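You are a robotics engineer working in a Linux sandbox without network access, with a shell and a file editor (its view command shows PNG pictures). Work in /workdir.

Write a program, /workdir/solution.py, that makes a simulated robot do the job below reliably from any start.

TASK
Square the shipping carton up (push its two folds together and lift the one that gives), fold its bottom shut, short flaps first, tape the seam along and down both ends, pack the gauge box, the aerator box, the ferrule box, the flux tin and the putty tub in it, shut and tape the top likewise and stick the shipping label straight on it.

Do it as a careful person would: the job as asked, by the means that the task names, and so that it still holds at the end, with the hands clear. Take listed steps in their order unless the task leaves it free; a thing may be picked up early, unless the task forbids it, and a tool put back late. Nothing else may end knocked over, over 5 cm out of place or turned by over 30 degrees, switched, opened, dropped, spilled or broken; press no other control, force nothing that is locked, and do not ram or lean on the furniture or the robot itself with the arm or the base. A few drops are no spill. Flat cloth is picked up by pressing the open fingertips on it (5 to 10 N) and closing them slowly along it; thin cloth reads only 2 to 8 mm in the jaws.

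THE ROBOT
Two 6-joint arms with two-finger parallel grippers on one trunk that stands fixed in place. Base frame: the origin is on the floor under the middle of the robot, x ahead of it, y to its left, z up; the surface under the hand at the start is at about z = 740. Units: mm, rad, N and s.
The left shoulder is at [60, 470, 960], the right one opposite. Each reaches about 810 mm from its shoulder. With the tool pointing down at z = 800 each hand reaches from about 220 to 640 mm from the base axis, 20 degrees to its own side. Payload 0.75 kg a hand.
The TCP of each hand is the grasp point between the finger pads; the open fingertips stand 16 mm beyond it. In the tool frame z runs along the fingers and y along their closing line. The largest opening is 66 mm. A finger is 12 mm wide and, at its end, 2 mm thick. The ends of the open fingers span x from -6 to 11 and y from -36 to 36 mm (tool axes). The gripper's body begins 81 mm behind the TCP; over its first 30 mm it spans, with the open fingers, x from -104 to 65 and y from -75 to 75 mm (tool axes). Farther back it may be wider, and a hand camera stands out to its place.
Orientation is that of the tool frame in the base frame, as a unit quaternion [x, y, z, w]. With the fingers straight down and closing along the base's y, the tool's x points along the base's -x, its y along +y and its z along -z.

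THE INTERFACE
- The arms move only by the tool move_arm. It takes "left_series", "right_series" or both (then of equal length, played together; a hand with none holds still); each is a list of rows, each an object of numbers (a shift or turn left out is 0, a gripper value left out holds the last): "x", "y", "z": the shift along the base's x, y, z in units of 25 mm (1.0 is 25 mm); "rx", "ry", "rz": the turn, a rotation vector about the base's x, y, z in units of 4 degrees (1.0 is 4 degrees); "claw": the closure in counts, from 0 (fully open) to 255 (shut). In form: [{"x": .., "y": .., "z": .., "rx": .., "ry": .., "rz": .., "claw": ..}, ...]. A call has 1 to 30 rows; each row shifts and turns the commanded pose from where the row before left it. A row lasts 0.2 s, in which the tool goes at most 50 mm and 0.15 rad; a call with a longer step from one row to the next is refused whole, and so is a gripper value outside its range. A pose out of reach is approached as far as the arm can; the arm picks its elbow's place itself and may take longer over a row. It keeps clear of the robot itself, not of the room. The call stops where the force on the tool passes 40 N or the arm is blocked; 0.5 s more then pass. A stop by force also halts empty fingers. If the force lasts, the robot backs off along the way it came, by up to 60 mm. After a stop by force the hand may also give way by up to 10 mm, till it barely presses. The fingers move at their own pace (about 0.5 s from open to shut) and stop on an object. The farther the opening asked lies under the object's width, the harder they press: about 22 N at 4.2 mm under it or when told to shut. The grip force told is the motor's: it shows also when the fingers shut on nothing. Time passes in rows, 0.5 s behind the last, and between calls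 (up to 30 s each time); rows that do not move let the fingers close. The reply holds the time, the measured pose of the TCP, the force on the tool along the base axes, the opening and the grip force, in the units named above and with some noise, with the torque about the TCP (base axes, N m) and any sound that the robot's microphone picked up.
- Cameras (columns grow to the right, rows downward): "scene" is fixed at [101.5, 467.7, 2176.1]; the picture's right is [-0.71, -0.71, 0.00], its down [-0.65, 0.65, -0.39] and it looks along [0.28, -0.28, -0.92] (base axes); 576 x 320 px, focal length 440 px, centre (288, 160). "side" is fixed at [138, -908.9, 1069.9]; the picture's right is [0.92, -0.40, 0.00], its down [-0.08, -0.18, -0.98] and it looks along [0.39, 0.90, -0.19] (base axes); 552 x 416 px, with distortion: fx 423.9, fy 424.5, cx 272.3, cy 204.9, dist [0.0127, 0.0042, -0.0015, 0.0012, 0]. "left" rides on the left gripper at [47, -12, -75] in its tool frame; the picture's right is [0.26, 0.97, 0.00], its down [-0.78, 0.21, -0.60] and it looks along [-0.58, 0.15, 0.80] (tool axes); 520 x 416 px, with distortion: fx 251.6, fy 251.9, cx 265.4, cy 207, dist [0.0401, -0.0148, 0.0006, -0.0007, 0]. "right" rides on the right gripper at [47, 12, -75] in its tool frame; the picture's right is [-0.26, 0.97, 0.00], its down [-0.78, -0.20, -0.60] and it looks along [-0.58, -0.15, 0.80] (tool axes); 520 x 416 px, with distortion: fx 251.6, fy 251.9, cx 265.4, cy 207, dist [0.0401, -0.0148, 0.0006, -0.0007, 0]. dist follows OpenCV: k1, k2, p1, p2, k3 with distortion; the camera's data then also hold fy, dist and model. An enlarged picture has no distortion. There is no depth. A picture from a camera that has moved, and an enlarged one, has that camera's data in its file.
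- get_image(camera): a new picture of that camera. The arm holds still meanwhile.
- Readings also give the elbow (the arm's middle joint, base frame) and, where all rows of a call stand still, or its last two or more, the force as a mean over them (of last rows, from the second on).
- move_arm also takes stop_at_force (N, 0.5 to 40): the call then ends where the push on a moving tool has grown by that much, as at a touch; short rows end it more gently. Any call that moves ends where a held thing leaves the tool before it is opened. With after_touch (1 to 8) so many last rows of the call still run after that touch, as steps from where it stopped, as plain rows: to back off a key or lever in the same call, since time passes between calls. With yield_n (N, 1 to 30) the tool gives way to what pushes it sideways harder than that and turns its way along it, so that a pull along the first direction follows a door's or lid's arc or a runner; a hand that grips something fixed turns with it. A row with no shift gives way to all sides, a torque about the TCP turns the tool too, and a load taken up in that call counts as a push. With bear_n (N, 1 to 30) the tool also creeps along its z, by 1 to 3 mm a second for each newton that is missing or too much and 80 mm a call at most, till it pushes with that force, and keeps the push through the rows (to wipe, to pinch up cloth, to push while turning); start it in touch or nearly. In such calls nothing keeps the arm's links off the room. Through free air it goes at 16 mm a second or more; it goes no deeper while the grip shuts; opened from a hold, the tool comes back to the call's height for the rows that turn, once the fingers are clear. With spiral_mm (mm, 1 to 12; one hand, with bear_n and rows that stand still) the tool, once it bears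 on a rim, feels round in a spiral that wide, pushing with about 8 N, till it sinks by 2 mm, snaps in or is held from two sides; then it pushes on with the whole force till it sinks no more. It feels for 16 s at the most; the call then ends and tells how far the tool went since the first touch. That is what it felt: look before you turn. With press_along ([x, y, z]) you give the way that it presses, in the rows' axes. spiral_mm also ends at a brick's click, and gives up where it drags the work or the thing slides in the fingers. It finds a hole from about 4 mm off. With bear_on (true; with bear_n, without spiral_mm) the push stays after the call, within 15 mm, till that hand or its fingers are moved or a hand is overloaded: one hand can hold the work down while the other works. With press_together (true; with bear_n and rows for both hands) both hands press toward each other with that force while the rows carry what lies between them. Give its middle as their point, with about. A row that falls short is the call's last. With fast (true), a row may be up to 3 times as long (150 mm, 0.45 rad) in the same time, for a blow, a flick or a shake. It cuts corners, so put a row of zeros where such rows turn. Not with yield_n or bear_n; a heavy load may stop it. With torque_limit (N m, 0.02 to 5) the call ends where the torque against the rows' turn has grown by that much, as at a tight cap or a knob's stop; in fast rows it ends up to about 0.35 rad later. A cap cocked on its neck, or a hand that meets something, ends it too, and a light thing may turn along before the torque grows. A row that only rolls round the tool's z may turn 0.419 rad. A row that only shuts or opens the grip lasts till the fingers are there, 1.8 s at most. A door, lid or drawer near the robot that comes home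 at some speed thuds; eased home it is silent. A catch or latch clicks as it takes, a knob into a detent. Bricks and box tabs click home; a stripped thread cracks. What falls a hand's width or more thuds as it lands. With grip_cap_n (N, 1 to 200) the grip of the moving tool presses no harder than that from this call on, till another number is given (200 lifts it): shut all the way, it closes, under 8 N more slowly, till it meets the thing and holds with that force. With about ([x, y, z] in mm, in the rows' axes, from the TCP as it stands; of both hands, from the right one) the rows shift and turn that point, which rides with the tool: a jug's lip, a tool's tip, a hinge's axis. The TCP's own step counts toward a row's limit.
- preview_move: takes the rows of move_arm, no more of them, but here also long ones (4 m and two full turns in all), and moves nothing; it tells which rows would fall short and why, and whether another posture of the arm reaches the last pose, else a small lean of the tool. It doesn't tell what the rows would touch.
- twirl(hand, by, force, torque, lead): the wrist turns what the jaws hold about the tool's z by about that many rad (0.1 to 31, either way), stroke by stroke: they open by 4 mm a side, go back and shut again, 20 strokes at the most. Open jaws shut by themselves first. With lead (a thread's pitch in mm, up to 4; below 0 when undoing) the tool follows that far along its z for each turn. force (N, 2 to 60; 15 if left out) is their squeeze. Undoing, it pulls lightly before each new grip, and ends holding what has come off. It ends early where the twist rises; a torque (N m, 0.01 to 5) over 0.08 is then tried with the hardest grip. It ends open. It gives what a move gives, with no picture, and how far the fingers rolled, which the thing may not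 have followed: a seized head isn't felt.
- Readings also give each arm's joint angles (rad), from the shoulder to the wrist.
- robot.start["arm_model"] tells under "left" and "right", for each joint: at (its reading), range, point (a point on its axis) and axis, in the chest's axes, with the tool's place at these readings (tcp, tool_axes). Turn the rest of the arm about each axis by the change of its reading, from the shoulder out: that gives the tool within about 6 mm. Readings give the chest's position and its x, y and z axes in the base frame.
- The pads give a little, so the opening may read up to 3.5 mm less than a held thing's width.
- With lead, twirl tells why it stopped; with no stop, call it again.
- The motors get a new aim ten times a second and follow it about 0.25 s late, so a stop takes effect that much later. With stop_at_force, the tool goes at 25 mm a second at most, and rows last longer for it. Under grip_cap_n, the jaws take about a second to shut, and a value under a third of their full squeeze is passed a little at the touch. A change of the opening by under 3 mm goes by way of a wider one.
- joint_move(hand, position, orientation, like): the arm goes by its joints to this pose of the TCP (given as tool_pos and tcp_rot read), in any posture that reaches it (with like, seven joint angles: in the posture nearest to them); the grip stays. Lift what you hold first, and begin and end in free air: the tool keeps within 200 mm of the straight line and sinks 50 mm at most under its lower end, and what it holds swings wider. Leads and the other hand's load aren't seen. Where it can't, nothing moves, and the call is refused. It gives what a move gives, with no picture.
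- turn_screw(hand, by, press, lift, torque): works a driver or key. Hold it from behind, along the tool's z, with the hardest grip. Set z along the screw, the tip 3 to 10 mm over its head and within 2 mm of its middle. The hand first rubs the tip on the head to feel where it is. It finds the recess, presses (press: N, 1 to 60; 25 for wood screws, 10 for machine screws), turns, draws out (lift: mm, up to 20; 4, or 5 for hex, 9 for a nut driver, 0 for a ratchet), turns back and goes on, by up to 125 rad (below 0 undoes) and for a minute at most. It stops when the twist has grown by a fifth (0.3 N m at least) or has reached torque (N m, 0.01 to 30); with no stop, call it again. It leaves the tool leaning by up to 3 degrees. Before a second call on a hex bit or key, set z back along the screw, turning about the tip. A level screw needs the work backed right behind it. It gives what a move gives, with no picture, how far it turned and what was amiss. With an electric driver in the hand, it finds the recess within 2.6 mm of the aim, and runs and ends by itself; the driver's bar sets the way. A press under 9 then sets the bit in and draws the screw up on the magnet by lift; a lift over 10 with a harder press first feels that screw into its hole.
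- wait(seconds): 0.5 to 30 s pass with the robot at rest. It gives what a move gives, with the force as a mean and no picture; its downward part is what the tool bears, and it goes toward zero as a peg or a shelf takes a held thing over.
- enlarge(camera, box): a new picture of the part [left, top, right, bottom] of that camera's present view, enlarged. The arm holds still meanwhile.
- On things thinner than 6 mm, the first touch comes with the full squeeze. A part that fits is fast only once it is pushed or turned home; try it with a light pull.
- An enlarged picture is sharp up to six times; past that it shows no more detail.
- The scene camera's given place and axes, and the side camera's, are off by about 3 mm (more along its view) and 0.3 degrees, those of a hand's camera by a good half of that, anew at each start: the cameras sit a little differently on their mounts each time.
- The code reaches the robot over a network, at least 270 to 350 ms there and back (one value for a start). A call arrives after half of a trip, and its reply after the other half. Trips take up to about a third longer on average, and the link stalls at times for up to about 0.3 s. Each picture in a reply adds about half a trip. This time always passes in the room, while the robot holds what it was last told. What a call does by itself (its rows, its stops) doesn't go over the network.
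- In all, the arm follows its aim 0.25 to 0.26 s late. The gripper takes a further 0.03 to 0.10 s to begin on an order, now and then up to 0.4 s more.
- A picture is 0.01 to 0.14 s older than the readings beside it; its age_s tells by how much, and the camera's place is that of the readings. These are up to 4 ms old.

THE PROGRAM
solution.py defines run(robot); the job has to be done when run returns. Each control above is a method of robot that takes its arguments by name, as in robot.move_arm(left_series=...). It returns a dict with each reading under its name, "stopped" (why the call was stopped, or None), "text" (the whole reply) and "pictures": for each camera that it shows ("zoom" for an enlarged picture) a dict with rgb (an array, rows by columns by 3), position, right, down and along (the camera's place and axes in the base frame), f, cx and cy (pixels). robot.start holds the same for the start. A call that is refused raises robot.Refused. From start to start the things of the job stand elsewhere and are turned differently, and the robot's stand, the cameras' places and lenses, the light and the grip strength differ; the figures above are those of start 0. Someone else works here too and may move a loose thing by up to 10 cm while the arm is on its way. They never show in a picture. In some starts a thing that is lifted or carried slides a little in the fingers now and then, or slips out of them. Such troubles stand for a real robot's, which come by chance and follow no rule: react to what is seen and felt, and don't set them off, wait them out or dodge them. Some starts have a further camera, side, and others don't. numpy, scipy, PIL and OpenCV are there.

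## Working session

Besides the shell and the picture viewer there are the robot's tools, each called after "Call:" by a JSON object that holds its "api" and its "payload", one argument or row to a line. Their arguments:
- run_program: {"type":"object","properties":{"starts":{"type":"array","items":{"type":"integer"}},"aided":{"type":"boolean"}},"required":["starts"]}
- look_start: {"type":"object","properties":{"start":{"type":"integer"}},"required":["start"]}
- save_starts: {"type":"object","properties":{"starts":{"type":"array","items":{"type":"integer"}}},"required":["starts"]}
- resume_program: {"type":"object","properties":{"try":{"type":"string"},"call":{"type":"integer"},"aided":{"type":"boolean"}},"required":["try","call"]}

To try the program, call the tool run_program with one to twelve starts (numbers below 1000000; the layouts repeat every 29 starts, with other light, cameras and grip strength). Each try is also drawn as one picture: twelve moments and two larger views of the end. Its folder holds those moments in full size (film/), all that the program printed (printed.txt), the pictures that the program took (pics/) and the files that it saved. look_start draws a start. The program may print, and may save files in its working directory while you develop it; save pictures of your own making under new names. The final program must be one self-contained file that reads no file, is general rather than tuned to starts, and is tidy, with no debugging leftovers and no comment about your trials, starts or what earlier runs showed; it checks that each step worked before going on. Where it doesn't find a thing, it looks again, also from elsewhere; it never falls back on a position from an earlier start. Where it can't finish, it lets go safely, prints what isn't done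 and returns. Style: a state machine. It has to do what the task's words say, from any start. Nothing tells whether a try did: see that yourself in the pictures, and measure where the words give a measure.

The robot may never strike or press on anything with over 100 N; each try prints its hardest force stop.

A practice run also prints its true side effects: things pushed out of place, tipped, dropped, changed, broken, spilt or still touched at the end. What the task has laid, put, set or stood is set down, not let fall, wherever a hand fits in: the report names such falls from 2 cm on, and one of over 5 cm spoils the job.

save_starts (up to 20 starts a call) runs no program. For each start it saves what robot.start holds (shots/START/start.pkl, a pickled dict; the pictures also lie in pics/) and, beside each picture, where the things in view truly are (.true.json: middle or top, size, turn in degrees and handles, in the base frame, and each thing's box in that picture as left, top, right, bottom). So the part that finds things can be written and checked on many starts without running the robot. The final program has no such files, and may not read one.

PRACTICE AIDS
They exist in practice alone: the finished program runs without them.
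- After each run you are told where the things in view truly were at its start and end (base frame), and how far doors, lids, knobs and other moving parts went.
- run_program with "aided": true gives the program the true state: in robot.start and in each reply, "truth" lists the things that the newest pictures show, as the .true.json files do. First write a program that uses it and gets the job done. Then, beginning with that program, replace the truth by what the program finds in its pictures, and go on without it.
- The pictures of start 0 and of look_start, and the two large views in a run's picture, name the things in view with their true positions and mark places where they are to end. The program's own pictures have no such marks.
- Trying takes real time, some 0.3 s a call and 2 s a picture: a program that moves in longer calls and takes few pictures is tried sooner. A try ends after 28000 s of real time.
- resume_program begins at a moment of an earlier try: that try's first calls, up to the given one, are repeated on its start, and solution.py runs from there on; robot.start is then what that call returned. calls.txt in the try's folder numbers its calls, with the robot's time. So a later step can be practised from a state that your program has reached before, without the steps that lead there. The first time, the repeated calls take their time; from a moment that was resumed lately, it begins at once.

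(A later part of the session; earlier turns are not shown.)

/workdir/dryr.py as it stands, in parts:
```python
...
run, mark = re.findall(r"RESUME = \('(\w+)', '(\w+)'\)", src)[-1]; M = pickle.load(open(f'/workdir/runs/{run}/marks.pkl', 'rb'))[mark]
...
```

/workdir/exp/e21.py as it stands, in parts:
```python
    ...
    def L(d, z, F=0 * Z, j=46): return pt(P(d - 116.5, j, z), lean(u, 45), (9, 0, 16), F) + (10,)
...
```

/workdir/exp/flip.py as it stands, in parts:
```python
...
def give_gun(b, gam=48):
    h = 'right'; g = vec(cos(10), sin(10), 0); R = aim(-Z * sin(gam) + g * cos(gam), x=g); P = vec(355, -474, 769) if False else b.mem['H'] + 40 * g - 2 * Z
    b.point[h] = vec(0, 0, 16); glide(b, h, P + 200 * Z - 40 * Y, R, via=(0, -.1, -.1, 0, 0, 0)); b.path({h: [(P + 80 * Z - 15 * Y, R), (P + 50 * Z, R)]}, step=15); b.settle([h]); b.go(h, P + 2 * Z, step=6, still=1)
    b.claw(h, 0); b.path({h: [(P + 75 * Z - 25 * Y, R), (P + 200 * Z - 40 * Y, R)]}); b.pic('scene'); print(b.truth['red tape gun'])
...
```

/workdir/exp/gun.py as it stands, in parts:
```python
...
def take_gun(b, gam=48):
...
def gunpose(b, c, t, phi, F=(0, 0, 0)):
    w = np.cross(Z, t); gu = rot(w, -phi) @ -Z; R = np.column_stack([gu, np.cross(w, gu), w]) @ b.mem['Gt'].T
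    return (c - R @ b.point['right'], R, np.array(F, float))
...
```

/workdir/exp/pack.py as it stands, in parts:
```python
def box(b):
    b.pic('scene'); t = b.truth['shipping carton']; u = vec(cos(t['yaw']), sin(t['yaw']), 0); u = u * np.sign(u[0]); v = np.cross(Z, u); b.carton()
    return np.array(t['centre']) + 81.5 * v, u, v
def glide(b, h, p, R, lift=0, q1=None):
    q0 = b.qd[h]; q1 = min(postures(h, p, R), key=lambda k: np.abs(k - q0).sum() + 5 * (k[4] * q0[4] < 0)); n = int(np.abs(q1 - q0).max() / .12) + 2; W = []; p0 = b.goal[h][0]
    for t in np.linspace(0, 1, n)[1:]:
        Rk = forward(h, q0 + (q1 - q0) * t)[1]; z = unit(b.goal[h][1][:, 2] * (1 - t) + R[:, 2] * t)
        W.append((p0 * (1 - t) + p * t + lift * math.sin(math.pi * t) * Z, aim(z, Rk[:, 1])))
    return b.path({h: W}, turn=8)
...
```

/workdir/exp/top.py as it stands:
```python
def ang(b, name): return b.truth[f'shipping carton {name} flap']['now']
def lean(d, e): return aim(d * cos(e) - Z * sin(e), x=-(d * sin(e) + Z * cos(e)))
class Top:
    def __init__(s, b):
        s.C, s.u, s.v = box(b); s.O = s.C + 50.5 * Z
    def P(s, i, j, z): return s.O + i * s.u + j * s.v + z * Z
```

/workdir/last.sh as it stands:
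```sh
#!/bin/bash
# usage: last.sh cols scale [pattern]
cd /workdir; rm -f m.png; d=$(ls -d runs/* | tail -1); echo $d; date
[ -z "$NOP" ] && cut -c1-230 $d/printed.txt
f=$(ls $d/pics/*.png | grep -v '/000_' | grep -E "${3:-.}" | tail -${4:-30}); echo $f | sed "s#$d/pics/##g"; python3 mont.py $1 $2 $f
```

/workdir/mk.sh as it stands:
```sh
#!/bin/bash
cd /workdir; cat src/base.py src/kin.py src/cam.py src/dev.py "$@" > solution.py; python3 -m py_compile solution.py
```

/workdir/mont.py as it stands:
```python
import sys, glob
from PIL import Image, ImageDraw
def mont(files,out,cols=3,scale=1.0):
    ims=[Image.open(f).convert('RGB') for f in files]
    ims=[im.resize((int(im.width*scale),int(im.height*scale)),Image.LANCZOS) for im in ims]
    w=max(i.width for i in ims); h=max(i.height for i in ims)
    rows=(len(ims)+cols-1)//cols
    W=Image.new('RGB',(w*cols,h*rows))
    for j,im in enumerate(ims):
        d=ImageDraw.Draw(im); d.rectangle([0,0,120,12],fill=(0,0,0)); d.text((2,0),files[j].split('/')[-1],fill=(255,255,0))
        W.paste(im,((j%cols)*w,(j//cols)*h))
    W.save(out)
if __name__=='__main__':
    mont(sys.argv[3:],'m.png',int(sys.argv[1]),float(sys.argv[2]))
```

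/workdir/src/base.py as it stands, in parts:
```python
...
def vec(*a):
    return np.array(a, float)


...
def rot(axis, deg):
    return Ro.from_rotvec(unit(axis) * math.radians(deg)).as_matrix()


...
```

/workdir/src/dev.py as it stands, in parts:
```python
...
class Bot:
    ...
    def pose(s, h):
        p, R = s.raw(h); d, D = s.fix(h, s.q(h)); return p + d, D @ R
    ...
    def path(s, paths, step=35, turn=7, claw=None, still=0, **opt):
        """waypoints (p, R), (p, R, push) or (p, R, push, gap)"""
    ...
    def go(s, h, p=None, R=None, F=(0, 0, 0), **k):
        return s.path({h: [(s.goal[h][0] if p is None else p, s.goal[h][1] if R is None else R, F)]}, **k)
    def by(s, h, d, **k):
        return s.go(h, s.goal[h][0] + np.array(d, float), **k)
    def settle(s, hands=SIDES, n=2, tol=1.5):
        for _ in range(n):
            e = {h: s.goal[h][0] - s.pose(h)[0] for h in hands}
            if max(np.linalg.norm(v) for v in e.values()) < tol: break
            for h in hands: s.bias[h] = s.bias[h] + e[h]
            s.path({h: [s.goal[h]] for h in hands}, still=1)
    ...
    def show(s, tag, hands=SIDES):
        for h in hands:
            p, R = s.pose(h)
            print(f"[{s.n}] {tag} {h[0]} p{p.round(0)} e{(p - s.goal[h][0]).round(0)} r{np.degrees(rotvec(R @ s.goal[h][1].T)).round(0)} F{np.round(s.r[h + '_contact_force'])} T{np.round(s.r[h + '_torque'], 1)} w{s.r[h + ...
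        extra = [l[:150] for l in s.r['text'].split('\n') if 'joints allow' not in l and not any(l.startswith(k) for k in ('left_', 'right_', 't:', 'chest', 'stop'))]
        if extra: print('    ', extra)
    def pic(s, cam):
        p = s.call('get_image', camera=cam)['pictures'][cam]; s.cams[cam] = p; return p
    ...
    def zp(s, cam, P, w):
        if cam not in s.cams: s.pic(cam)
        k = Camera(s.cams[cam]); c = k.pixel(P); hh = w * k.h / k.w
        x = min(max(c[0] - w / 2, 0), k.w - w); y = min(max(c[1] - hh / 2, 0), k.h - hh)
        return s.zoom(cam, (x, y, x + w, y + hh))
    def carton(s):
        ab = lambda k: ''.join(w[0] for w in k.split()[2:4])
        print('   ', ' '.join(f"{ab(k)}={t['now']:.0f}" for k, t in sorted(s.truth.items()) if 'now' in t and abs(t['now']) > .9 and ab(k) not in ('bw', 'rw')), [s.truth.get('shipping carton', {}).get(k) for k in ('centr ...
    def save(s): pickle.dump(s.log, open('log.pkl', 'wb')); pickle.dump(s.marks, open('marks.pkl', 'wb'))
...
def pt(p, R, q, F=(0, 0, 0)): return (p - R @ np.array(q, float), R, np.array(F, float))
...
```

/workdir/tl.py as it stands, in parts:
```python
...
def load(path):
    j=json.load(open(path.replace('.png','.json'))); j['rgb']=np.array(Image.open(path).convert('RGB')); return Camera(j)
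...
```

Call:
{"api": "resume_program", "payload": {
  "try": "034_start15",
  "call": 418,
  "aided": true
}}

```text
start 15: the program ran to its end; ended at 971 s after 44 calls; force stops 0; side effects: sold putty on the floor; sold carton back top is still touched; sold carton front top is still touched; sold putty was dropped, not set down; picture: runs/035_start15/film.png
truly, at the start (base frame, mm): shipping carton middle [488.0, -7.0, 742.0], turned -87.0 degrees; gauge box middle [335.0, 358.0, 758.0], turned 168.0 degrees; shipping carton inside top [443.0, -10.0, 828.0], turned -87.0 degrees; aerator box middle [601.0, 275.0, 755.0], turned -17.0 degrees; ferrule box middle [498.0, 234.0, 754.0], turned 122.0 degrees; flux tin middle [503.0, 367.0, 752.0], turned -37.0 degrees; putty tub middle [379.0, 246.0, 759.0], turned 8.0 degrees; shipping label middle [698.0, -391.0, 815.0], turned -83.0 degrees; shipping carton front bottom flap middle [394.0, -12.0, 742.0], turned to 0.0 degrees (shut 90.0, open 0.0); shipping carton left bottom flap middle [396.0, 23.0, 749.0], turned to 0.0 degrees (shut 90.0, open 0.0); shipping carton back bottom flap middle [402.0, -182.0, 752.0], turned to 0.0 degrees (shut 90.0, open 0.0); shipping carton left wall middle [486.0, 28.0, 749.0], turned to 2.0 degrees (shut 90.0, open 0.0); shipping carton right bottom flap middle [408.0, -217.0, 745.0], turned to -0.0 degrees (shut 90.0, open 0.0); shipping carton back wall middle [496.0, -177.0, 752.0], turned to 178.0 degrees (shut 90.0, open 0.0); shipping carton right wall middle [498.0, -212.0, 745.0], turned to 2.0 degrees (shut 90.0, open 0.0); shipping carton left top flap middle [576.0, 32.0, 749.0], turned to 0.0 degrees (shut 90.0, open 0.0)
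truly, at the end (base frame, mm): shipping carton middle [356.0, -169.0, 792.0], turned 151.0 degrees; shipping carton inside top [398.0, -93.0, 748.0], turned 151.0 degrees; aerator box middle [601.0, 275.0, 755.0], turned -17.0 degrees; shipping label middle [698.0, -391.0, 815.0], turned -83.0 degrees; shipping carton right top flap middle [330.0, -54.0, 839.0], turned to 90.0 degrees (shut 90.0, open 0.0); shipping carton right wall middle [292.0, -33.0, 792.0], turned to 89.8 degrees (shut 90.0, open 0.0); shipping carton back top flap middle [419.0, -55.0, 843.0], turned to 90.3 degrees (shut 90.0, open 0.0); shipping carton front top flap middle [377.0, -131.0, 843.0], turned to 89.9 degrees (shut 90.0, open 0.0); shipping carton right bottom flap middle [330.0, -54.0, 745.0], turned to 89.8 degrees (shut 90.0, open 0.0); shipping carton back wall middle [441.0, -17.0, 792.0], turned to 90.2 degrees (shut 90.0, open 0.0); shipping carton back bottom flap middle [420.0, -55.0, 742.0], turned to 90.0 degrees (shut 90.0, open 0.0); shipping carton front bottom flap middle [377.0, -131.0, 742.0], turned to 90.0 degrees (shut 90.0, open 0.0); shipping carton left top flap middle [467.0, -132.0, 838.0], turned to 91.0 degrees (shut 90.0, open 0.0); shipping carton left bottom flap middle [467.0, -132.0, 745.0], turned to 89.8 degrees (shut 90.0, open 0.0); shipping carton left wall middle [504.0, -153.0, 792.0], turned to 89.8 degrees (shut 90.0, open 0.0); red tape gun middle [457.0, -481.0, 769.0], turned 10.0 degrees
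truly, parts that move: shipping carton front bottom flap turns from 90 (shut) to 0 (open) degrees: 0 at the start, 0 to 90.1 on the way, 90 at the end; shipping carton left bottom flap turns from 90 (shut) to 0 (open) degrees: 0 at the start, 0 to 89.8 on the way, 89.8 at the end; shipping carton back bottom flap turns from 90 (shut) to 0 (open) degrees: 0 at the start, 0 to 90.1 on the way, 90 at the end; shipping carton left wall turns from 90 (shut) to 0 (open) degrees: 2 at the start, 2 to 89.8 on the way, 89.8 at the end; shipping carton right bottom flap turns from 90 (shut) to 0 (open) degrees: -0 at the start, -0 to 89.8 on the way, 89.8 at the end; shipping carton back wall turns from 90 (shut) to 0 (open) degrees: 178 at the start, 90.2 to 178 on the way, 90.2 at the end; shipping carton right wall turns from 90 (shut) to 0 (open) degrees: 2 at the start, 2 to 89.8 on the way, 89.8 at the end; shipping carton left top flap turns from 90 (shut) to 0 (open) degrees: 0 at the start, -0.2 to 154.8 on the way, 91 at the end
w65.9
    bb=90 bt=-13 fb=90 ft=2 lb=90 lt=95 lw=90 rb=90 rt=107 [[363.0, -175.0, 793.0], 151.0, 90]
    f 0  r e[-1. -0. -2.] b[10. -1. 21.] F[-2.  5.  6.]
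    f 1  r e[-6.  7. -4.] b[ 6.  3. 18.] F[-0.  4.  6.]
    bb=90 bt=-13 fb=90 ft=2 lb=90 lt=135 lw=90 rb=90 rt=110 [[363.0, -175.0, 792.0], 151.0, 90]
    f 0  r e[ 5. -3.  3.] b[10.  1. 21.] F[5. 3. 3.]
STOP stopped in row 3 (right hand): the held thing left the tool; the commanded pose is now the measured one
solution.py:384: RuntimeWarning: divide by zero encountered in scalar divide
  e = b.goal[h][0] - b.pose(h)[0]; s = b.bias[h] + gain * e; b.bias[h] = s * min(1, cap / np.linalg.norm(s)); out += f' {h[0]} e{e.round()} b{b.bias[h].round()} F{np.round(b.r[h + "_contact_force"])}'
    f 1  r e[0. 0. 0.] b[0. 0. 0.] F[-3. -1.  2.]
[438] squeeze l p[345. -13. 847.] e[ 3.  5. -2.] r[2. 2. 2.] F[1. 1. 2.] T[-0.   0.  -0.1] w9.7
[438] squeeze r p[ 509. -133.  823.] e[0. 0. 0.] r[0. 0. 0.] F[-3. -1.  2.] T[ 0.  -0.1  0. ] w23.8
    bb=90 bt=-13 fb=90 ft=2 lb=90 lt=155 lw=90 rb=90 rt=109 [[356.0, -173.0, 792.0], 151.0, 90]
    bb=90 bt=-13 fb=90 ft=2 lb=90 lt=91 lw=90 rb=90 rt=105 [[356.0, -173.0, 792.0], 151.0, 90]
MARK shorts 442
[445] near30 l p[346. -14. 849.] e[4. 4. 0.] r[1. 2. 2.] F[ 2. -1.  2.] T[ 0.  -0.1 -0. ] w9.7
[445] near30 r p[ 325. -134.  906.] e[-0.  1. -4.] r[ 0. -1. -0.] F[-5. -7.  3.] T[0.1 0.1 0.1] w40.4
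    bb=90 bt=-14 fb=90 ft=28 lb=90 lt=91 lw=90 rb=90 rt=104 [[356.0, -169.0, 793.0], 151.0, 90]
[447] near90 l p[346. -14. 850.] e[4. 4. 0.] r[1. 2. 2.] F[ 1. -1.  3.] T[ 0.  -0.1  0. ] w9.7
[447] near90 r p[ 340. -109.  859.] e[ 1.  1. -2.] r[-0. -1. -0.] F[-3. -0. 20.] T[ 0.1  0.3 -0.1] w40.3
    bb=90 bt=-14 fb=90 ft=91 lb=90 lt=95 lw=90 rb=90 rt=103 [[356.0, -169.0, 792.0], 151.0, 90]
    bb=90 bt=-12 fb=90 ft=90 lb=90 lt=91 lw=90 rb=90 rt=90 [[356.0, -169.0, 792.0], 151.0, 90]
[452] far90 l p[367. -62. 862.] e[-7. -5. -1.] r[-2. -1.  0.] F[ 0. -2. 14.] T[ 0.  -0.1  0. ] w0.0
[452] far90 r p[ 340. -108.  859.] e[ 0.  1. -2.] r[-0. -1. -0.] F[-1.  0. 20.] T[ 0.2  0.3 -0. ] w40.1
    bb=90 bt=90 fb=90 ft=90 lb=90 lt=91 lw=90 rb=90 rt=90 [[356.0, -169.0, 792.0], 151.0, 90]
MARK long 456
    bb=90 bt=48 fb=90 ft=51 lb=90 lt=91 lw=90 rb=90 rt=87 [[356.0, -169.0, 792.0], 151.0, 90]
[461] hold l p[321. -45. 862.] e[ 4.  9. -1.] r[-1. -0.  2.] F[-1. -2. 16.] T[ 0.3 -0.2  0.3] w65.6
    bb=90 bt=90 fb=90 ft=90 lb=90 lt=91 lw=90 rb=90 rt=90 [[356.0, -169.0, 792.0], 151.0, 90]
MARK hold 462
```

```bash
cd /workdir; NOP=1 ./last.sh 4 0.7 'zoom' 12 ; head -20 $(ls -d runs/* | tail -1)/printed.txt
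```

```text
runs/035_start15
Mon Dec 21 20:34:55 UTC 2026
494_zoom.png 501_zoom.png 508_zoom.png 510_zoom.png 515_zoom.png 524_zoom.png
    bb=90 bt=-13 fb=90 ft=2 lb=90 lw=90 rb=90 [[365.0, -177.0, 793.0], 151.0, 90]
enter left 0 [ 1.37  0.11  1.73  2.38 -0.89 -1.91] 0.19
[ 1.38  0.15  1.72  2.35 -0.89 -1.98] [ 0.48  0.63  0.72  0.26  1.48 -0.6 ]
    f 0  l e[ 0.  1. -5.] b[ 2. -3. 13.] F[-5.  9.  4.] r e[-2.  1.  7.] b[ 3.  2. 18.] F[14.  5. -2.]
    f 1  l e[-1.  2. -2.] b[ 2. -2. 12.] F[-6.  9.  3.] r e[-0.  3.  4.] b[ 2.  4. 21.] F[16.  2.  0.]
    f 2  l e[-2.  0. -3.] b[ 0. -2. 10.] F[-4.  6.  6.] r e[0. 3. 1.] b[ 3.  6. 22.] F[13.  3.  1.]
    f 3  l e[-3. -5.  8.] b[-2. -5. 16.] F[ 0. -3.  6.] r e[ 8. -3.  2.] b[ 8.  4. 23.] F[ 2. -1.  7.]
    f 4  l e[ 4. -4.  9.] b[ 1. -8. 23.] F[ 1. -2.  7.] r e[ 5. -7.  2.] b[11. -1. 23.] F[-2.  1.  6.]
[430] short l p[349. -20. 848.] e[-4.  4. -9.] r[2. 2. 1.] F[ 1. -2.  7.] T[ 0.1 -0.1  0. ] w9.7
[430] short r p[ 512. -129.  853.] e[-5.  7. -2.] r[-2.  3.  2.] F[-2.  1.  6.] T[0.  0.4 0. ] w65.9
    bb=90 bt=-13 fb=90 ft=2 lb=90 lt=95 lw=90 rb=90 rt=107 [[363.0, -175.0, 793.0], 151.0, 90]
    f 0  r e[-1. -0. -2.] b[10. -1. 21.] F[-2.  5.  6.]
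    f 1  r e[-6.  7. -4.] b[ 6.  3. 18.] F[-0.  4.  6.]
    bb=90 bt=-13 fb=90 ft=2 lb=90 lt=135 lw=90 rb=90 rt=110 [[363.0, -175.0, 792.0], 151.0, 90]
    f 0  r e[ 5. -3.  3.] b[10.  1. 21.] F[5. 3. 3.]
STOP stopped in row 3 (right hand): the held thing left the tool; the commanded pose is now the measured one
solution.py:384: RuntimeWarning: divide by zero encountered in scalar divide
  e = b.goal[h][0] - b.pose(h)[0]; s = b.bias[h] + gain * e; b.bias[h] = s * min(1, cap / np.linalg.norm(s)); out += f' {h[0]} e{e.round()} b{b.bias[h].round()} F{np.round(b.r[h + "_contact_force"])}'
    f 1  r e[0. 0. 0.] b[0. 0. 0.] F[-3. -1.  2.]
[438] squeeze l p[345. -13. 847.] e[ 3.  5. -2.] r[2. 2. 2.] F[1. 1. 2.] T[-0.   0.  -0.1] w9.7
```

View /workdir/m.png

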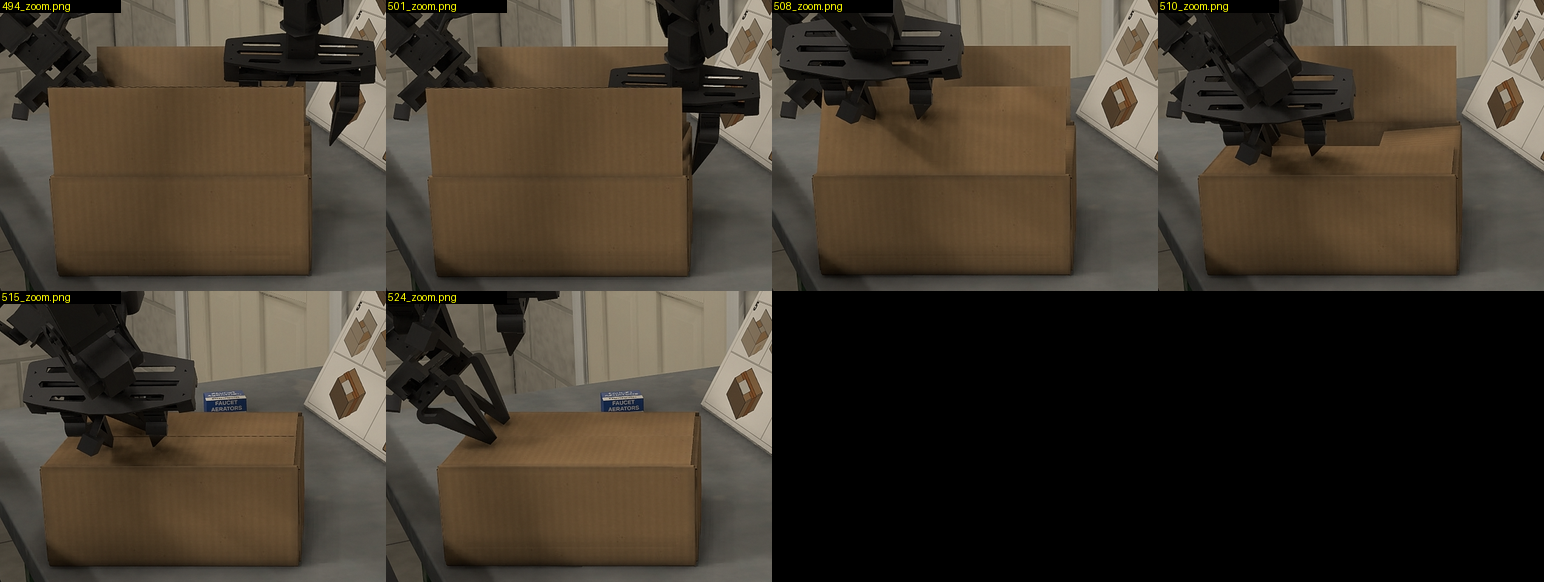

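```bash
cd /workdir; cat exp/e7.py; grep -l -i label runs/*/printed.txt; python3 - <<'E'
import json
for s in (0,15,7):
    for t in json.load(open(f'shots/{s}/pics/000_scene.true.json'))['things']:
        if 'carton' not in t['name'] or t['name']=='shipping carton': print(s,t)
E
```

```text
def square(b, var, overs):
    o, u, v = frame(b); look = lambda w=330: (b.zp('side', o + 45 * u + 70 * Z, w), b.carton()); S = 50
    theta = lambda: b.truth['shipping carton left wall']['now']
    if var == 1:
        RL = aim(-Z * sin(50) + u * cos(50), x=v); qL = (5, 0, 16); cl = 255
    else:
        RL = aim(-Z * sin(68) + u * cos(68), x=-u); qL = (0, 0, 16); cl = 0
    stop = lambda shift, F=(0, 0, 0), up=0: pt(o + (shift - 121) * u + (4 + up) * Z, RL, qL, F)
    def fold(th, r=170): return o + (120 + S) * u + 4 * Z + r * (u * cos(th) + Z * sin(th))
    RR = lambda el: aim(-Z * sin(el) - u * cos(el), x=u)
    push = lambda th, el, F=(0, 0, 0), out=0: pt(fold(th) + (out + 4 * sin(th)) * u, RR(el), (-4, 0, 10), F)
    def cradle(th, F=(0, 0, 0), back=0, psi=90):
        be = np.interp(th, [0, 60, 90, 150], [45, 45, 58, 75]); R = RR(be) @ rot(Z, sg * psi)
        low = fold(th, 160) + 4 * (u * sin(th) - Z * cos(th)) - back * R[:, 2] + 12 * R[:, 1] @ v * sg * -1 * v * 0
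        return pt(low, R, (5, -sg * 12, 16), F)
    sg = 1
    b.enter('left', [up(stop(-10), 150), stop(0), stop(S)]); b.enter('right', [up(push(2, 60, out=15), 150), push(2, 60), push(2, 82), push(70, 45), cradle(75), cradle(145)])
    b.path({'left': [stop(-10, up=20)], 'right': [up(push(2, 60, out=15), 20)]}, claw={'left': cl}); b.settle()
    b.path({'left': [stop(-10, -2 * Z)], 'right': [up(push(2, 60, out=15), 1)]}, step=8, still=1); b.show('down')
    b.go('left', *stop(S, -2 * Z + 3 * u), step=10); b.go('left', *stop(S, -18 * Z + 10 * u), step=10, still=1); b.show('shifted'); look()
    b.go('right', *push(2, 60, -4 * u), step=5, still=1); b.show('touch', ['right'])
    for f, th, el in ((12, 3, 60), (20, 4, 60), (20, 5, 66), (20, 6, 72), (20, 7, 78), (28, 8, 78), (28, 9, 70), (28, 10, 62)):
        b.go('right', *push(th, el, -f * u), step=5, turn=2, still=1); b.show(f'push{f} {el}', ['right']); look(200)
        if theta() > 4: break
    else: return
    diag = lambda th, f: -f * unit((240 + 170 * cos(th)) * u + 170 * sin(th) * Z)
    for ths in ((18, 28, 38), (50, 62)):
        b.path({'right': [push(t, np.interp(t, [10, 38], [el, 45]), diag(t, np.interp(t, [18, 38], [10, 4]))) for t in ths]}, step=10, still=1); b.show(f'arc{ths[-1]}'); look()
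    b.path({'right': [cradle(66, diag(66, 3), psi=0)]}, claw={'right': 160}, step=4, still=2)
    b.path({'right': [cradle(68, diag(66, 3), psi=a) for a in (30, 60, 90)]}, turn=5); b.show('cradle'); look()
    b.go('right', *cradle(76, -4 * u - 9 * Z), step=5)
    b.path({'left': [stop(S - 30, up=30), stop(-120, up=230)]}); b.show('alone'); look()
    last = 76
    for over in overs:
        b.path({'right': [cradle(t, -8 * (u * cos(t) + Z * sin(t)) - 2 * (u * sin(t) - Z * cos(t))) for t in np.linspace(last, over, 9)[1:]]}, step=12, still=1); b.show(f'over{over}', ['right']); look()
        last = over - 55
        b.path({'right': [cradle(t, -6 * (u * cos(t) + Z * sin(t))) for t in np.linspace(over, last, 7)[1:]]}, step=12, still=1); b.show('back', ['right'])
        b.go('right', *cradle(last, back=50), step=8); look()
    b.call('wait', seconds=20); look()
def label(b):
    h = 'right'; t = b.truth['shipping label']; c = np.array(t['centre']); a = vec(cos(t['yaw'] + 90), sin(t['yaw'] + 90), 0); s = np.cross(Z, a)
    z = a * cos(22) - Z * sin(22); P = c - 51 * a; o, u, v = frame(b); a2 = rot(Z, 50) @ a; E = o + 200 * u
    opts = [[(P - 70 * a + 90 * Z, aim(z, x=k * s)), (P, aim(z, x=k * s)), (P - 100 * a + 60 * Z, aim(z, x=k * s)), (E + 100 * Z, rot(Z, 50) @ aim(z, x=k * s)), (E + 34 * Z, aim(a2 * cos(45) - Z * sin(45), x=k * np.cross(Z, a2)))] for k in (1, -1)]
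    W = opts[b.enter(h, *opts)]; b.go(h, P - 50 * a + 2 * Z, claw={h: 130}); b.settle([h]); b.pic(h)
    b.go(h, P, step=8); b.settle([h]); b.pic(h); b.claw(h, 255); b.show('shut', [h]); b.pic(h)
    b.by(h, 15 * Z - 10 * a, step=4, still=2); b.show('up', [h]); b.pic(h); print(b.truth['shipping label'])
    b.by(h, 50 * Z - 100 * a, step=8, still=2); b.show('off', [h]); b.pic(h); print(b.truth['shipping label'])
    b.go(h, *W[3], step=20); b.pic(h); b.zp('side', o + 150 * u + 60 * Z, 150); print(b.truth['shipping label'])
    b.go(h, *W[4], step=5); b.show('laid', [h]); b.pic(h); b.zp('side', o + 150 * u + 30 * Z, 150); print(b.truth['shipping label'])
    RL = aim(-Z * sin(50) + u * cos(50), x=-u); L = E + 80 * a2
    b.go('left', *tip(L + 70 * Z, RL), claw={'left': 100}); b.go('left', *tip(L + 18 * Z, RL, -10 * Z), step=5); b.show('pin'); b.pic(h)
    b.claw(h, 170); b.pic(h); b.by(h, -40 * a2, step=4, still=1); b.show('out'); b.pic(h); b.by('left', 60 * Z); b.pic(h); print(b.truth['shipping label'])
def run(robot):
    b = Bot(robot)
    try:
        if b.key == (465, 8): square(b, 1, (130,))
        elif b.key == (475, 35): label(b)
        else: square(b, 2, (150,))
    finally: b.save()
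runs/003_start0/printed.txt
runs/011_start7/printed.txt
runs/012_start7/printed.txt
0 {'name': 'shipping carton', 'centre': [379.0, 128.0, 742.0], 'size': [240.0, 101.0, 4.0], 'yaw': -83.0, 'tilt': 0, 'foot_top_z': [740.0, 743.0]}
0 {'name': 'gauge box', 'centre': [425.0, 324.0, 758.0], 'size': [78.0, 54.0, 36.0], 'yaw': -163.0, 'tilt': 0, 'foot_top_z': [740.0, 776.0], 'box': [233, 228, 259, 249]}
0 {'name': 'aerator box', 'centre': [404.0, 440.0, 755.0], 'size': [60.0, 45.0, 30.0], 'yaw': 118.0, 'tilt': 0, 'foot_top_z': [740.0, 770.0], 'box': [215, 254, 236, 278]}
0 {'name': 'ferrule box', 'centre': [682.0, 135.0, 754.0], 'size': [70.0, 40.0, 28.0], 'yaw': -167.0, 'tilt': 0, 'foot_top_z': [740.0, 768.0], 'box': [226, 138, 249, 159]}
0 {'name': 'flux tin', 'centre': [520.0, 387.0, 752.0], 'size': [54.0, 54.0, 24.0], 'yaw': -3.0, 'tilt': 0, 'foot_top_z': [740.0, 764.0], 'box': [205, 220, 223, 238]}
0 {'name': 'putty tub', 'centre': [704.0, 331.0, 759.0], 'size': [54.0, 54.0, 38.0], 'yaw': 142.0, 'tilt': 0, 'foot_top_z': [740.0, 778.0], 'box': [182, 171, 199, 189]}
0 {'name': 'shipping label', 'centre': [733.0, -315.0, 815.0], 'size': [76.0, 114.0, 0.0], 'yaw': -121.0, 'tilt': 0, 'foot_top_z': [814.0, 816.0], 'box': [302, 41, 329, 70]}
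15 {'name': 'shipping carton', 'centre': [488.0, -7.0, 742.0], 'size': [240.0, 101.0, 4.0], 'yaw': -87.0, 'tilt': 0, 'foot_top_z': [740.0, 743.0]}
15 {'name': 'gauge box', 'centre': [335.0, 358.0, 758.0], 'size': [78.0, 54.0, 36.0], 'yaw': 168.0, 'tilt': 0, 'foot_top_z': [740.0, 776.0], 'box': [148, 175, 184, 203]}
15 {'name': 'aerator box', 'centre': [601.0, 275.0, 755.0], 'size': [60.0, 45.0, 30.0], 'yaw': -17.0, 'tilt': 0, 'foot_top_z': [740.0, 770.0], 'box': [212, 84, 239, 113]}
15 {'name': 'ferrule box', 'centre': [498.0, 234.0, 754.0], 'size': [70.0, 40.0, 28.0], 'yaw': 122.0, 'tilt': 0, 'foot_top_z': [740.0, 768.0], 'box': [214, 126, 244, 149]}
15 {'name': 'flux tin', 'centre': [503.0, 367.0, 752.0], 'size': [54.0, 54.0, 24.0], 'yaw': -37.0, 'tilt': 0, 'foot_top_z': [740.0, 764.0], 'box': [178, 116, 194, 135]}
15 {'name': 'putty tub', 'centre': [379.0, 246.0, 759.0], 'size': [54.0, 54.0, 38.0], 'yaw': 8.0, 'tilt': 0, 'foot_top_z': [740.0, 778.0], 'box': [203, 167, 223, 189]}
15 {'name': 'shipping label', 'centre': [698.0, -391.0, 815.0], 'size': [76.0, 114.0, 0.0], 'yaw': -83.0, 'tilt': 0, 'foot_top_z': [814.0, 816.0], 'box': [466, 94, 497, 140]}
7 {'name': 'shipping carton', 'centre': [475.0, 35.0, 742.0], 'size': [240.0, 101.0, 4.0], 'yaw': -90.0, 'tilt': 0, 'foot_top_z': [740.0, 743.0]}
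7 {'name': 'gauge box', 'centre': [387.0, 424.0, 758.0], 'size': [78.0, 54.0, 36.0], 'yaw': 47.0, 'tilt': 0, 'foot_top_z': [740.0, 776.0], 'box': [198, 220, 220, 243]}
7 {'name': 'aerator box', 'centre': [664.0, 185.0, 755.0], 'size': [60.0, 45.0, 30.0], 'yaw': -111.0, 'tilt': 0, 'foot_top_z': [740.0, 770.0], 'box': [252, 131, 270, 147]}
7 {'name': 'ferrule box', 'centre': [496.0, 188.0, 754.0], 'size': [70.0, 40.0, 28.0], 'yaw': 176.0, 'tilt': 0, 'foot_top_z': [740.0, 768.0], 'box': [266, 170, 280, 185]}
7 {'name': 'flux tin', 'centre': [501.0, 453.0, 752.0], 'size': [54.0, 54.0, 24.0], 'yaw': 144.0, 'tilt': 0, 'foot_top_z': [740.0, 764.0], 'box': [188, 195, 206, 213]}
7 {'name': 'putty tub', 'centre': [329.0, 314.0, 759.0], 'size': [54.0, 54.0, 38.0], 'yaw': 79.0, 'tilt': 0, 'foot_top_z': [740.0, 778.0], 'box': [243, 230, 260, 249]}
7 {'name': 'shipping label', 'centre': [695.0, -325.0, 815.0], 'size': [76.0, 114.0, 0.0], 'yaw': -90.0, 'tilt': 0, 'foot_top_z': [814.0, 816.0], 'box': [379, 69, 411, 100]}
```

```bash
cd /workdir; cat > exp/e22.py <<'E'
def heard(r): return [l[7:] for l in r['text'].split('\n') if l.startswith('heard')]
def stroke(b):
    h = 'right'; C, u, v = box(b); O = vec(C[0], C[1], C[2] + 54.2); t = -u; w = np.cross(Z, t); off = np.zeros(3)
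    P = lambda s, z, phi, F=(0, 0, 0): gunpose(b, O + (s + off[0]) * t + off[1] * w + (z + off[2]) * Z, t, phi, F)
    def step(s, z, phi, F, free, pic=False, **k):
        r = b.go(h, *P(s, z, phi, F), **{'step': 5, **k}); p, R = b.pose(h); c = p + R @ b.point[h] - O; G = R @ b.mem['Gt']
        e = vec(c @ t - s, c @ w, c[2] - z); off[:3] -= .7 * e * np.array(free)
        print(b.n, (s, z, phi), 'roller', vec(c @ t, c @ w, c[2]).round(), 'phi', round(math.degrees(math.atan2(G[:, 0] @ t, -G[2, 0]))), 'off', off.round(), heard(r), b.r[h + '_gripper_width'])
        if pic: b.zp('side', O + (c @ t) * t + (c[2] - 5) * Z, 130); b.pic(h); b.carton()
    glide(b, h, *P(-165, 40, -25)[:2], via=(0, -.1, -.1, 0, 0, 0))
    b.path({h: [P(-165, -30, -15), P(-148, -52, -3)]}, step=15); b.settle([h]); b.mark('ready')
    step(-130, -52, -3, 4 * t, (0, 1, 1), True, still=3); step(-130, -30, -7, 4 * t, (0, 1, 1)); step(-130, -10, -12, 4 * t, (0, 1, 1))
    step(-127, 6, -15, 3 * t - 2 * Z, (0, 1, 0)); step(-116, 12, -17, 2 * t - 6 * Z, (0, 1, 0)); step(-80, 12, -18, 2 * t - 7 * Z, (1, 1, 0)); step(-40, 12, -20, 2 * t - 7 * Z, (1, 1, 0)); step(-25, 12, -22, 2 * t - 7 * Z, (1, 1, 0), True)
    g = b.goal['left']; d = rot(Z, -50) @ u; L = lambda z, F=0: pt(O - 15 * u + 64 * v + z * Z, lean(d, 38), (9, 0, 16), -F * Z) + (0,)
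    b.path({'left': [(g[0] + 25 * Z, g[1]), (g[0] + 40 * Z - 40 * u + 70 * v, g[1]), L(35)]}, step=15); b.settle(['left']); b.path({'left': [L(0, 16)]}, step=8, still=1); b.show('side', ['left']); b.carton()
    for s, phi in ((20, -28), (65, -34), (105, -40)): step(s, 12, phi, 2 * t - 7 * Z, (1, 1, 0))
    step(122, 12, -45, 2 * t - 5 * Z, (1, 1, 0), True); b.mark('edge')
    step(146, 10, -50, 3 * t, (1, 1, 0)); step(146, -10, -56, 1 * t - 3 * Z, (0, 1, 0)); step(132, -10, -58, -3 * t - 3 * Z, (0, 1, 0), True, step=4)
    step(132, -27, -58, -4 * t - 3 * Z, (0, 1, 0), step=4); step(132, -42, -58, -4 * t - 3 * Z, (0, 1, 0), True, step=4)
    step(175, -45, -50, 0 * Z, (1, 1, 1)); step(190, 0, -45, 0 * Z, (1, 1, 1), step=8); step(150, 70, -30, 0 * Z, (0, 0, 0), step=15); b.by(h, 200 * w + 60 * Z)
    g = b.goal['left']; b.path({'left': [(g[0] + 60 * Z, g[1]), (g[0] + 180 * Z + 150 * Y, g[1])]}); b.zp('scene', O, 150); b.zp('side', O, 220); b.carton()
def run(robot):
    global RESUME
    RESUME = ('035_start15', 'hold'); b = Bot(robot)
    try:
        b.pic('scene'); b.mem['H'] = np.array(b.truth['red tape gun']['handles'][0]); b.bias['right'] *= 0; take_gun(b); b.pic('scene'); stroke(b); give_gun(b); b.mark('taped2')
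    finally: b.save()
E
sed -n '1,4p' exp/pack.py > exp/box2.py; sed -i '4d' exp/box2.py; cat exp/box2.py; ./mk.sh exp/top.py exp/gun.py exp/flip.py exp/box2.py exp/e22.py; python3 dryr.py 2>&1 | tail -32 | cut -c1-200
```

```text
def box(b):
    b.pic('scene'); t = b.truth['shipping carton']; u = vec(cos(t['yaw']), sin(t['yaw']), 0); u = u * np.sign(u[0]); v = np.cross(Z, u); b.carton()
    return np.array(t['centre']) + 81.5 * v, u, v
[-0.46  0.03  2.64  1.92  0.45  0.7 ]
[-0.46 -0.27  2.36  0.83  0.59  1.9 ]
{'name': 'red tape gun', 'centre': [457.0, -481.0, 769.0], 'size': [307.0, 125.0, 58.0], 'yaw': 10.0, 'tilt': 0, 'foot_top_z': [740.0, 798.0], 'handles': [[367.0, -513.0, 769.0]]}
[ 12.06 -10.15 285.  ]
MARK gun 478
glide [-0.46 -0.27  2.36  0.83  0.59  1.9 ] [ 0.32 -0.54  2.31  0.57  0.58 -1.3 ] [array([ 611., -490.,  784.]), array([ 635., -430.,  858.]), array([ 638., -366.,  912.]), array([ 622., -304.,  935.]
MARK ready 485
486 (-130, -52, -3) roller [-96.  -5. -60.] phi -1 off [0. 3. 6.] [] 0.0
490 (-130, -30, -7) roller [-97.   0. -35.] phi -5 off [0. 3. 9.] [] 0.0
491 (-130, -10, -12) roller [-98.  -1. -12.] phi -10 off [ 0.  4. 11.] [] 0.0
492 (-127, 6, -15) roller [-101.    6.   -2.] phi -13 off [ 0. -0. 11.] [] 0.0
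493 (-116, 12, -17) roller [-91.  13. -13.] phi -15 off [  0. -10.  11.] [] 0.0
494 (-80, 12, -18) roller [-55.   9. -19.] phi -16 off [-17. -16.  11.] [] 0.0
495 (-40, 12, -20) roller [-38.   5. -20.] phi -18 off [-19. -20.  11.] [] 0.0
496 (-25, 12, -22) roller [-29.   2. -19.] phi -20 off [-16. -21.  11.] [] 0.0
JUMP left [365.75  -1.9  896.23] [ 1.04  0.39  1.86  2.22 -0.07 -2.25] [ 0.98  0.42  1.82  0.95  0.08 -1.09]
502 (20, 12, -28) roller [ 17.  -1. -20.] phi -26 off [-14. -20.  11.] [] 0.0
503 (65, 12, -34) roller [ 70.  -5. -13.] phi -32 off [-17. -16.  11.] [] 0.0
504 (105, 12, -40) roller [106.  -1. -13.] phi -38 off [-18. -15.  11.] [] 0.0
505 (122, 12, -45) roller [122.  -7.  -4.] phi -44 off [-18. -10.  11.] [] 0.0
MARK edge 507
508 (146, 10, -50) roller [152. -17.  17.] phi -49 off [-22.   1.  11.] [] 0.0
509 (146, -10, -56) roller [128.   7. -17.] phi -56 off [-22.  -4.  11.] [] 0.0
510 (132, -10, -58) roller [ 84.  13. -19.] phi -59 off [-22. -13.  11.] [] 0.0
513 (132, -27, -58) roller [ 80.   6. -37.] phi -58 off [-22. -16.  11.] [] 0.0
514 (132, -42, -58) roller [ 80.   2. -52.] phi -58 off [-22. -18.  11.] [] 0.0
517 (175, -45, -50) roller [160. -19. -37.] phi -49 off [-12.  -5.   5.] [] 0.0
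518 (190, 0, -45) roller [183.  -4.   4.] phi -44 off [-7. -2.  2.] [] 0.0
519 (150, 70, -30) roller [144.  -2.  70.] phi -29 off [-7. -2.  2.] [] 0.0
glide [ 2.89 -0.48  2.02 -0.79  2.17  1.27] [-0.43 -0.27  2.37  0.8   0.56  1.95] [array([   7., -316., 1124.]), array([  43., -286., 1074.]), array([  93., -252., 1042.]), array([ 187., -232., 1021.]
{'name': 'red tape gun', 'centre': [457.0, -481.0, 769.0], 'size': [307.0, 125.0, 58.0], 'yaw': 10.0, 'tilt': 0, 'foot_top_z': [740.0, 798.0], 'handles': [[367.0, -513.0, 769.0]]}
MARK taped2 532
```

Call:
{"api": "resume_program", "payload": {
  "try": "035_start15",
  "call": 462,
  "aided": true
}}

```text
start 15: the program ran to its end; ended at 1114 s after 66 calls; force stops 7, the hardest at 44 N; side effects: sold putty on the floor; sold putty was dropped, not set down; picture: runs/036_start15/film.png
truly, at the start (base frame, mm): shipping carton middle [488.0, -7.0, 742.0], turned -87.0 degrees; gauge box middle [335.0, 358.0, 758.0], turned 168.0 degrees; shipping carton inside top [443.0, -10.0, 828.0], turned -87.0 degrees; aerator box middle [601.0, 275.0, 755.0], turned -17.0 degrees; ferrule box middle [498.0, 234.0, 754.0], turned 122.0 degrees; flux tin middle [503.0, 367.0, 752.0], turned -37.0 degrees; putty tub middle [379.0, 246.0, 759.0], turned 8.0 degrees; shipping label middle [698.0, -391.0, 815.0], turned -83.0 degrees; shipping carton front bottom flap middle [394.0, -12.0, 742.0], turned to 0.0 degrees (shut 90.0, open 0.0); shipping carton left bottom flap middle [396.0, 23.0, 749.0], turned to 0.0 degrees (shut 90.0, open 0.0); shipping carton back bottom flap middle [402.0, -182.0, 752.0], turned to 0.0 degrees (shut 90.0, open 0.0); shipping carton left wall middle [486.0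, 28.0, 749.0], turned to 2.0 degrees (shut 90.0, open 0.0); shipping carton right bottom flap middle [408.0, -217.0, 745.0], turned to -0.0 degrees (shut 90.0, open 0.0); shipping carton back wall middle [496.0, -177.0, 752.0], turned to 178.0 degrees (shut 90.0, open 0.0); shipping carton right wall middle [498.0, -212.0, 745.0], turned to 2.0 degrees (shut 90.0, open 0.0); shipping carton left top flap middle [576.0, 32.0, 749.0], turned to 0.0 degrees (shut 90.0, open 0.0)
truly, at the end (base frame, mm): shipping carton middle [450.0, -433.0, 792.0], turned 82.0 degrees; gauge box middle [580.0, -423.0, 764.0], turned -10.0 degrees; shipping carton inside top [536.0, -445.0, 748.0], turned 82.0 degrees; aerator box middle [601.0, 275.0, 755.0], turned -17.0 degrees; ferrule box middle [494.0, -455.0, 759.0], turned 173.0 degrees; flux tin middle [575.0, -427.0, 794.0], turned 124.0 degrees; shipping label middle [698.0, -391.0, 815.0], turned -83.0 degrees; red tape gun middle [489.0, -503.0, 901.0], turned 33.0 degrees; shipping carton front top flap middle [453.0, -434.0, 886.0], turned to 3.7 degrees (shut 90.0, open 0.0); shipping carton left top flap middle [525.0, -524.0, 825.0], turned to 109.4 degrees (shut 90.0, open 0.0); shipping carton left wall middle [520.0, -565.0, 792.0], turned to 89.1 degrees (shut 90.0, open 0.0); shipping carton left bottom flap middle [525.0, -522.0, 746.0], turned to 89.7 degrees (shut 90.0, open 0.0); shipping carton back top flap middle [630.0, -456.0, 886.0], turned to -10.8 degrees (shut 90.0, open 0.0); shipping carton right top flap middle [548.0, -365.0, 848.0], turned to 77.6 degrees (shut 90.0, open 0.0); shipping carton front bottom flap middle [493.0, -439.0, 742.0], turned to 89.9 degrees (shut 90.0, open 0.0); shipping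 carton back wall middle [622.0, -455.0, 793.0], turned to 90.9 degrees (shut 90.0, open 0.0)
truly, parts that move: shipping carton front bottom flap turns from 90 (shut) to 0 (open) degrees: 0 at the start, 0 to 90 on the way, 89.9 at the end; shipping carton left bottom flap turns from 90 (shut) to 0 (open) degrees: 0 at the start, 0 to 89.8 on the way, 89.7 at the end; shipping carton back bottom flap turns from 90 (shut) to 0 (open) degrees: 0 at the start, 0 to 90 on the way, 89.9 at the end; shipping carton left wall turns from 90 (shut) to 0 (open) degrees: 2 at the start, 2 to 89.8 on the way, 89.1 at the end; shipping carton right bottom flap turns from 90 (shut) to 0 (open) degrees: -0 at the start, -0 to 89.8 on the way, 89.7 at the end; shipping carton back wall turns from 90 (shut) to 0 (open) degrees: 178 at the start, 90.2 to 178 on the way, 90.9 at the end; shipping carton right wall turns from 90 (shut) to 0 (open) degrees: 2 at the start, 2 to 89.8 on the way, 89.1 at the end; shipping carton left top flap turns from 90 (shut) to 0 (open) degrees: 0 at the start, -0.2 to 153.1 on the way, 109.4 at the end
 [[277.0, -121.0, 792.0], 148.0, 90]
UNREACH right [ 94.83 148.   960.28] [ 1.78  1.17  0.33 -1.1   1.66  0.25]
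STOP stopped in row 22 (right hand): the force on the tool passed its limit at 40 N (the readings are from after the stop) (h
511 (132, -27, -58) roller [ 61.  17. -14.] phi -56 off [110. -80.   6.] [] 21.7
UNREACH right [120.48 142.9  948.2 ] [ 1.74  1.17  0.37 -1.09  1.66  0.29]
STOP stopped in row 25 (right hand): the force on the tool passed its limit at 40 N (the readings are from after the stop) (h
512 (132, -42, -58) roller [ 74.   0. -37.] phi -57 off [110. -80.   6.] ['snap'] 22.6
    bb=90 bt=21 fb=90 ft=32 lb=90 lt=91 lw=90 rb=90 rt=85 [[275.0, -110.0, 793.0], 145.0, 90]
UNREACH right [141.78 131.01 953.24] [ 1.69  1.14  0.36 -1.03  1.71  0.31]
STOP stopped in row 14 (right hand): the force on the tool passed its limit at 40 N (the readings are from after the stop); t
515 (175, -45, -50) roller [ 83.  -2. -47.] phi -55 off [175. -78.   8.] [] 22.1
UNREACH right [186.92 105.8  954.52] [ 1.6   1.13  0.38 -1.01  1.79  0.31]
STOP right hand out of reach, approached as far as the arm can: row 11 (row 11: joint 2 at its end (1 is at the shoulder); sh
516 (190, 0, -45) roller [ 95.  -4. -44.] phi -52 off [241. -75.  38.] [] 22.1
UNREACH right [237.43  85.26 950.5 ] [ 1.5   1.19  0.3  -1.01  1.84  0.28]
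STOP stopped in row 2 (right hand): the arm was blocked; the commanded pose is now the measured one
517 (150, 70, -30) roller [ 96.  -1. -49.] phi -53 off [241. -75.  38.] [] 22.0
JUMP left [360.73  -6.29 970.07] [ 1.02  0.34  1.8   3.   -0.11 -3.04] [ 1.02  0.29  1.76 -0.11  0.2   0.06]
STOP 
left hand out of reach, approached as far as the arm can: row 1 (row 1: joint 6 at its end (1 is at the shoulder); shor
    bb=90 bt=33 fb=90 ft=-12 lb=90 lt=85 lw=90 rb=90 rt=86 [[176.0, -198.0, 796.0], 90.0, 90]
glide [ 1.71  0.34  1.67 -0.86  1.72  0.83] [-0.43 -0.27  2.37  0.8   0.56  1.95] [array([ 203., -128.,  978.]), array([ 305., -209.,  965.]), array([ 383., -303.,  970.]), array([ 429., -462.,  964.])]
STOP stopped in row 10 (right hand): the force on the tool passed its limit at 42 N (the readings are from after the stop); t
STOP stopped in row 8 (right hand): the force on the tool passed its limit at 44 N (the readings are from after the stop); th
{'name': 'red tape gun', 'centre': [489.0, -503.0, 901.0], 'size': [307.0, 125.0, 58.0], 'yaw': 33.0, 'tilt': 98, 'foot_top_z': [766.0, 1036.0], 'handles': [[428.0, -539.0, 963.0]]}
MARK taped2 528
```

```bash
cd /workdir; NOP=1 ./last.sh 4 0.7 'zoom|right' 16 ; head -32 $(ls -d runs/* | tail -1)/printed.txt | cut -c1-220
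```

```text
runs/036_start15
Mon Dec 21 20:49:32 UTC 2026
528_zoom.png 535_right.png 543_right.png 553_zoom.png 554_right.png 562_zoom.png 563_right.png 571_zoom.png 572_right.png 576_zoom.png 577_right.png 580_zoom.png 581_right.png 587_zoom.png 588_zoom.png
[-0.25 -0.25  2.31  0.23  0.82  2.57]
[-0.48  0.02  2.64  1.87  0.44  0.73]
[475] shut r p[ 407. -506.  767.] e[ 1.  0. -0.] r[0. 1. 0.] F[-3.  2.  3.] T[ 0.2 -0.1 -0. ] w21.5
[-0.45 -0.24  2.36  0.8   0.61  1.92]
{'name': 'red tape gun', 'centre': [455.0, -519.0, 949.0], 'size': [307.0, 125.0, 58.0], 'yaw': 11.0, 'tilt': 13, 'foot_top_z': [886.0, 1012.0], 'handles': [[368.0, -553.0, 970.0]]}
[121.54  34.76 155.82]
MARK gun 477
    bb=90 bt=75 fb=90 ft=76 lb=90 lt=91 lw=90 rb=90 rt=89 [[357.0, -171.0, 792.0], 151.0, 90]
glide [-0.45 -0.24  2.36  0.8   0.61  1.92] [ 0.66  0.15  1.5  -0.12  0.73 -0.48] [array([ 613., -502.,  939.]), array([ 611., -322., 1001.]), array([ 555., -219.,  979.]), array([ 523., -194.,  921.]), array([ 541., -18
MARK ready 484
485 (-130, -52, -3) roller [-110.    5.  -56.] phi 1 off [ 0. -3.  3.] [] 22.1
    bb=90 bt=76 fb=90 ft=76 lb=90 lt=91 lw=90 rb=90 rt=89 [[345.0, -165.0, 792.0], 150.0, 90]
489 (-130, -30, -7) roller [-108.    1.  -35.] phi -3 off [ 0. -4.  6.] [] 22.1
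490 (-130, -10, -12) roller [-107.   -1.  -10.] phi -8 off [ 0. -3.  6.] [] 22.1
491 (-127, 6, -15) roller [-106.    1.    1.] phi -11 off [ 0. -4.  6.] [] 22.1
492 (-116, 12, -17) roller [-106.   10.    2.] phi -14 off [  0. -11.   6.] [] 22.1
493 (-80, 12, -18) roller [-71.   5.  -1.] phi -15 off [ -6. -14.   6.] ['rip'] 22.1
494 (-40, 12, -20) roller [-39.   3.  -0.] phi -17 off [ -6. -17.   6.] [] 22.1
495 (-25, 12, -22) roller [-27.   1.   1.] phi -20 off [ -5. -17.   6.] [] 22.2
    bb=90 bt=77 fb=90 ft=77 lb=90 lt=91 lw=90 rb=90 rt=89 [[277.0, -124.0, 792.0], 148.0, 90]
JUMP left [366.37  -3.15 896.23] [ 1.04  0.39  1.86  2.24 -0.07 -2.27] [ 0.98  0.42  1.81  0.92  0.08 -1.06]
STOP 
left hand out of reach, approached as far as the arm can: row 15 (row 15: joint 4, 6 at its end (1 is at the shoulder);
JUMP left [363.68  -7.51 935.72] [ 1.02  0.34  1.8   3.   -0.11 -3.05] [ 1.01  0.35  1.79  0.14  0.1  -0.21]
STOP 
left hand out of reach, approached as far as the arm can: row 1 (row 1: joint 4, 6 at its end (1 is at the shoulder); s
[499] side l p[361.  -6. 940.] e[0. 0. 0.] r[0. 0. 0.] F[-8.  5.  1.] T[ 0.4 -0.4 -0.3] w25.2
     ['left hand out of reach, approached as far as the arm can: row 1 (row 1: joint 4, 6 at its end (1 is at the shoulder); short by 12.0 mm and 0.035 rad)']
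    bb=90 bt=57 fb=90 ft=51 lb=90 lt=91 lw=90 rb=90 rt=88 [[277.0, -123.0, 792.0], 148.0, 90]
500 (20, 12, -28) roller [44. -8.  7.] phi -24 off [-22. -12.   6.] [] 21.7
501 (65, 12, -34) roller [71.  2. -2.] phi -30 off [-26. -14.   6.] [] 21.7
502 (105, 12, -40) roller [67.  6.  1.] phi -37 off [  0. -18.   6.] [] 21.7
```

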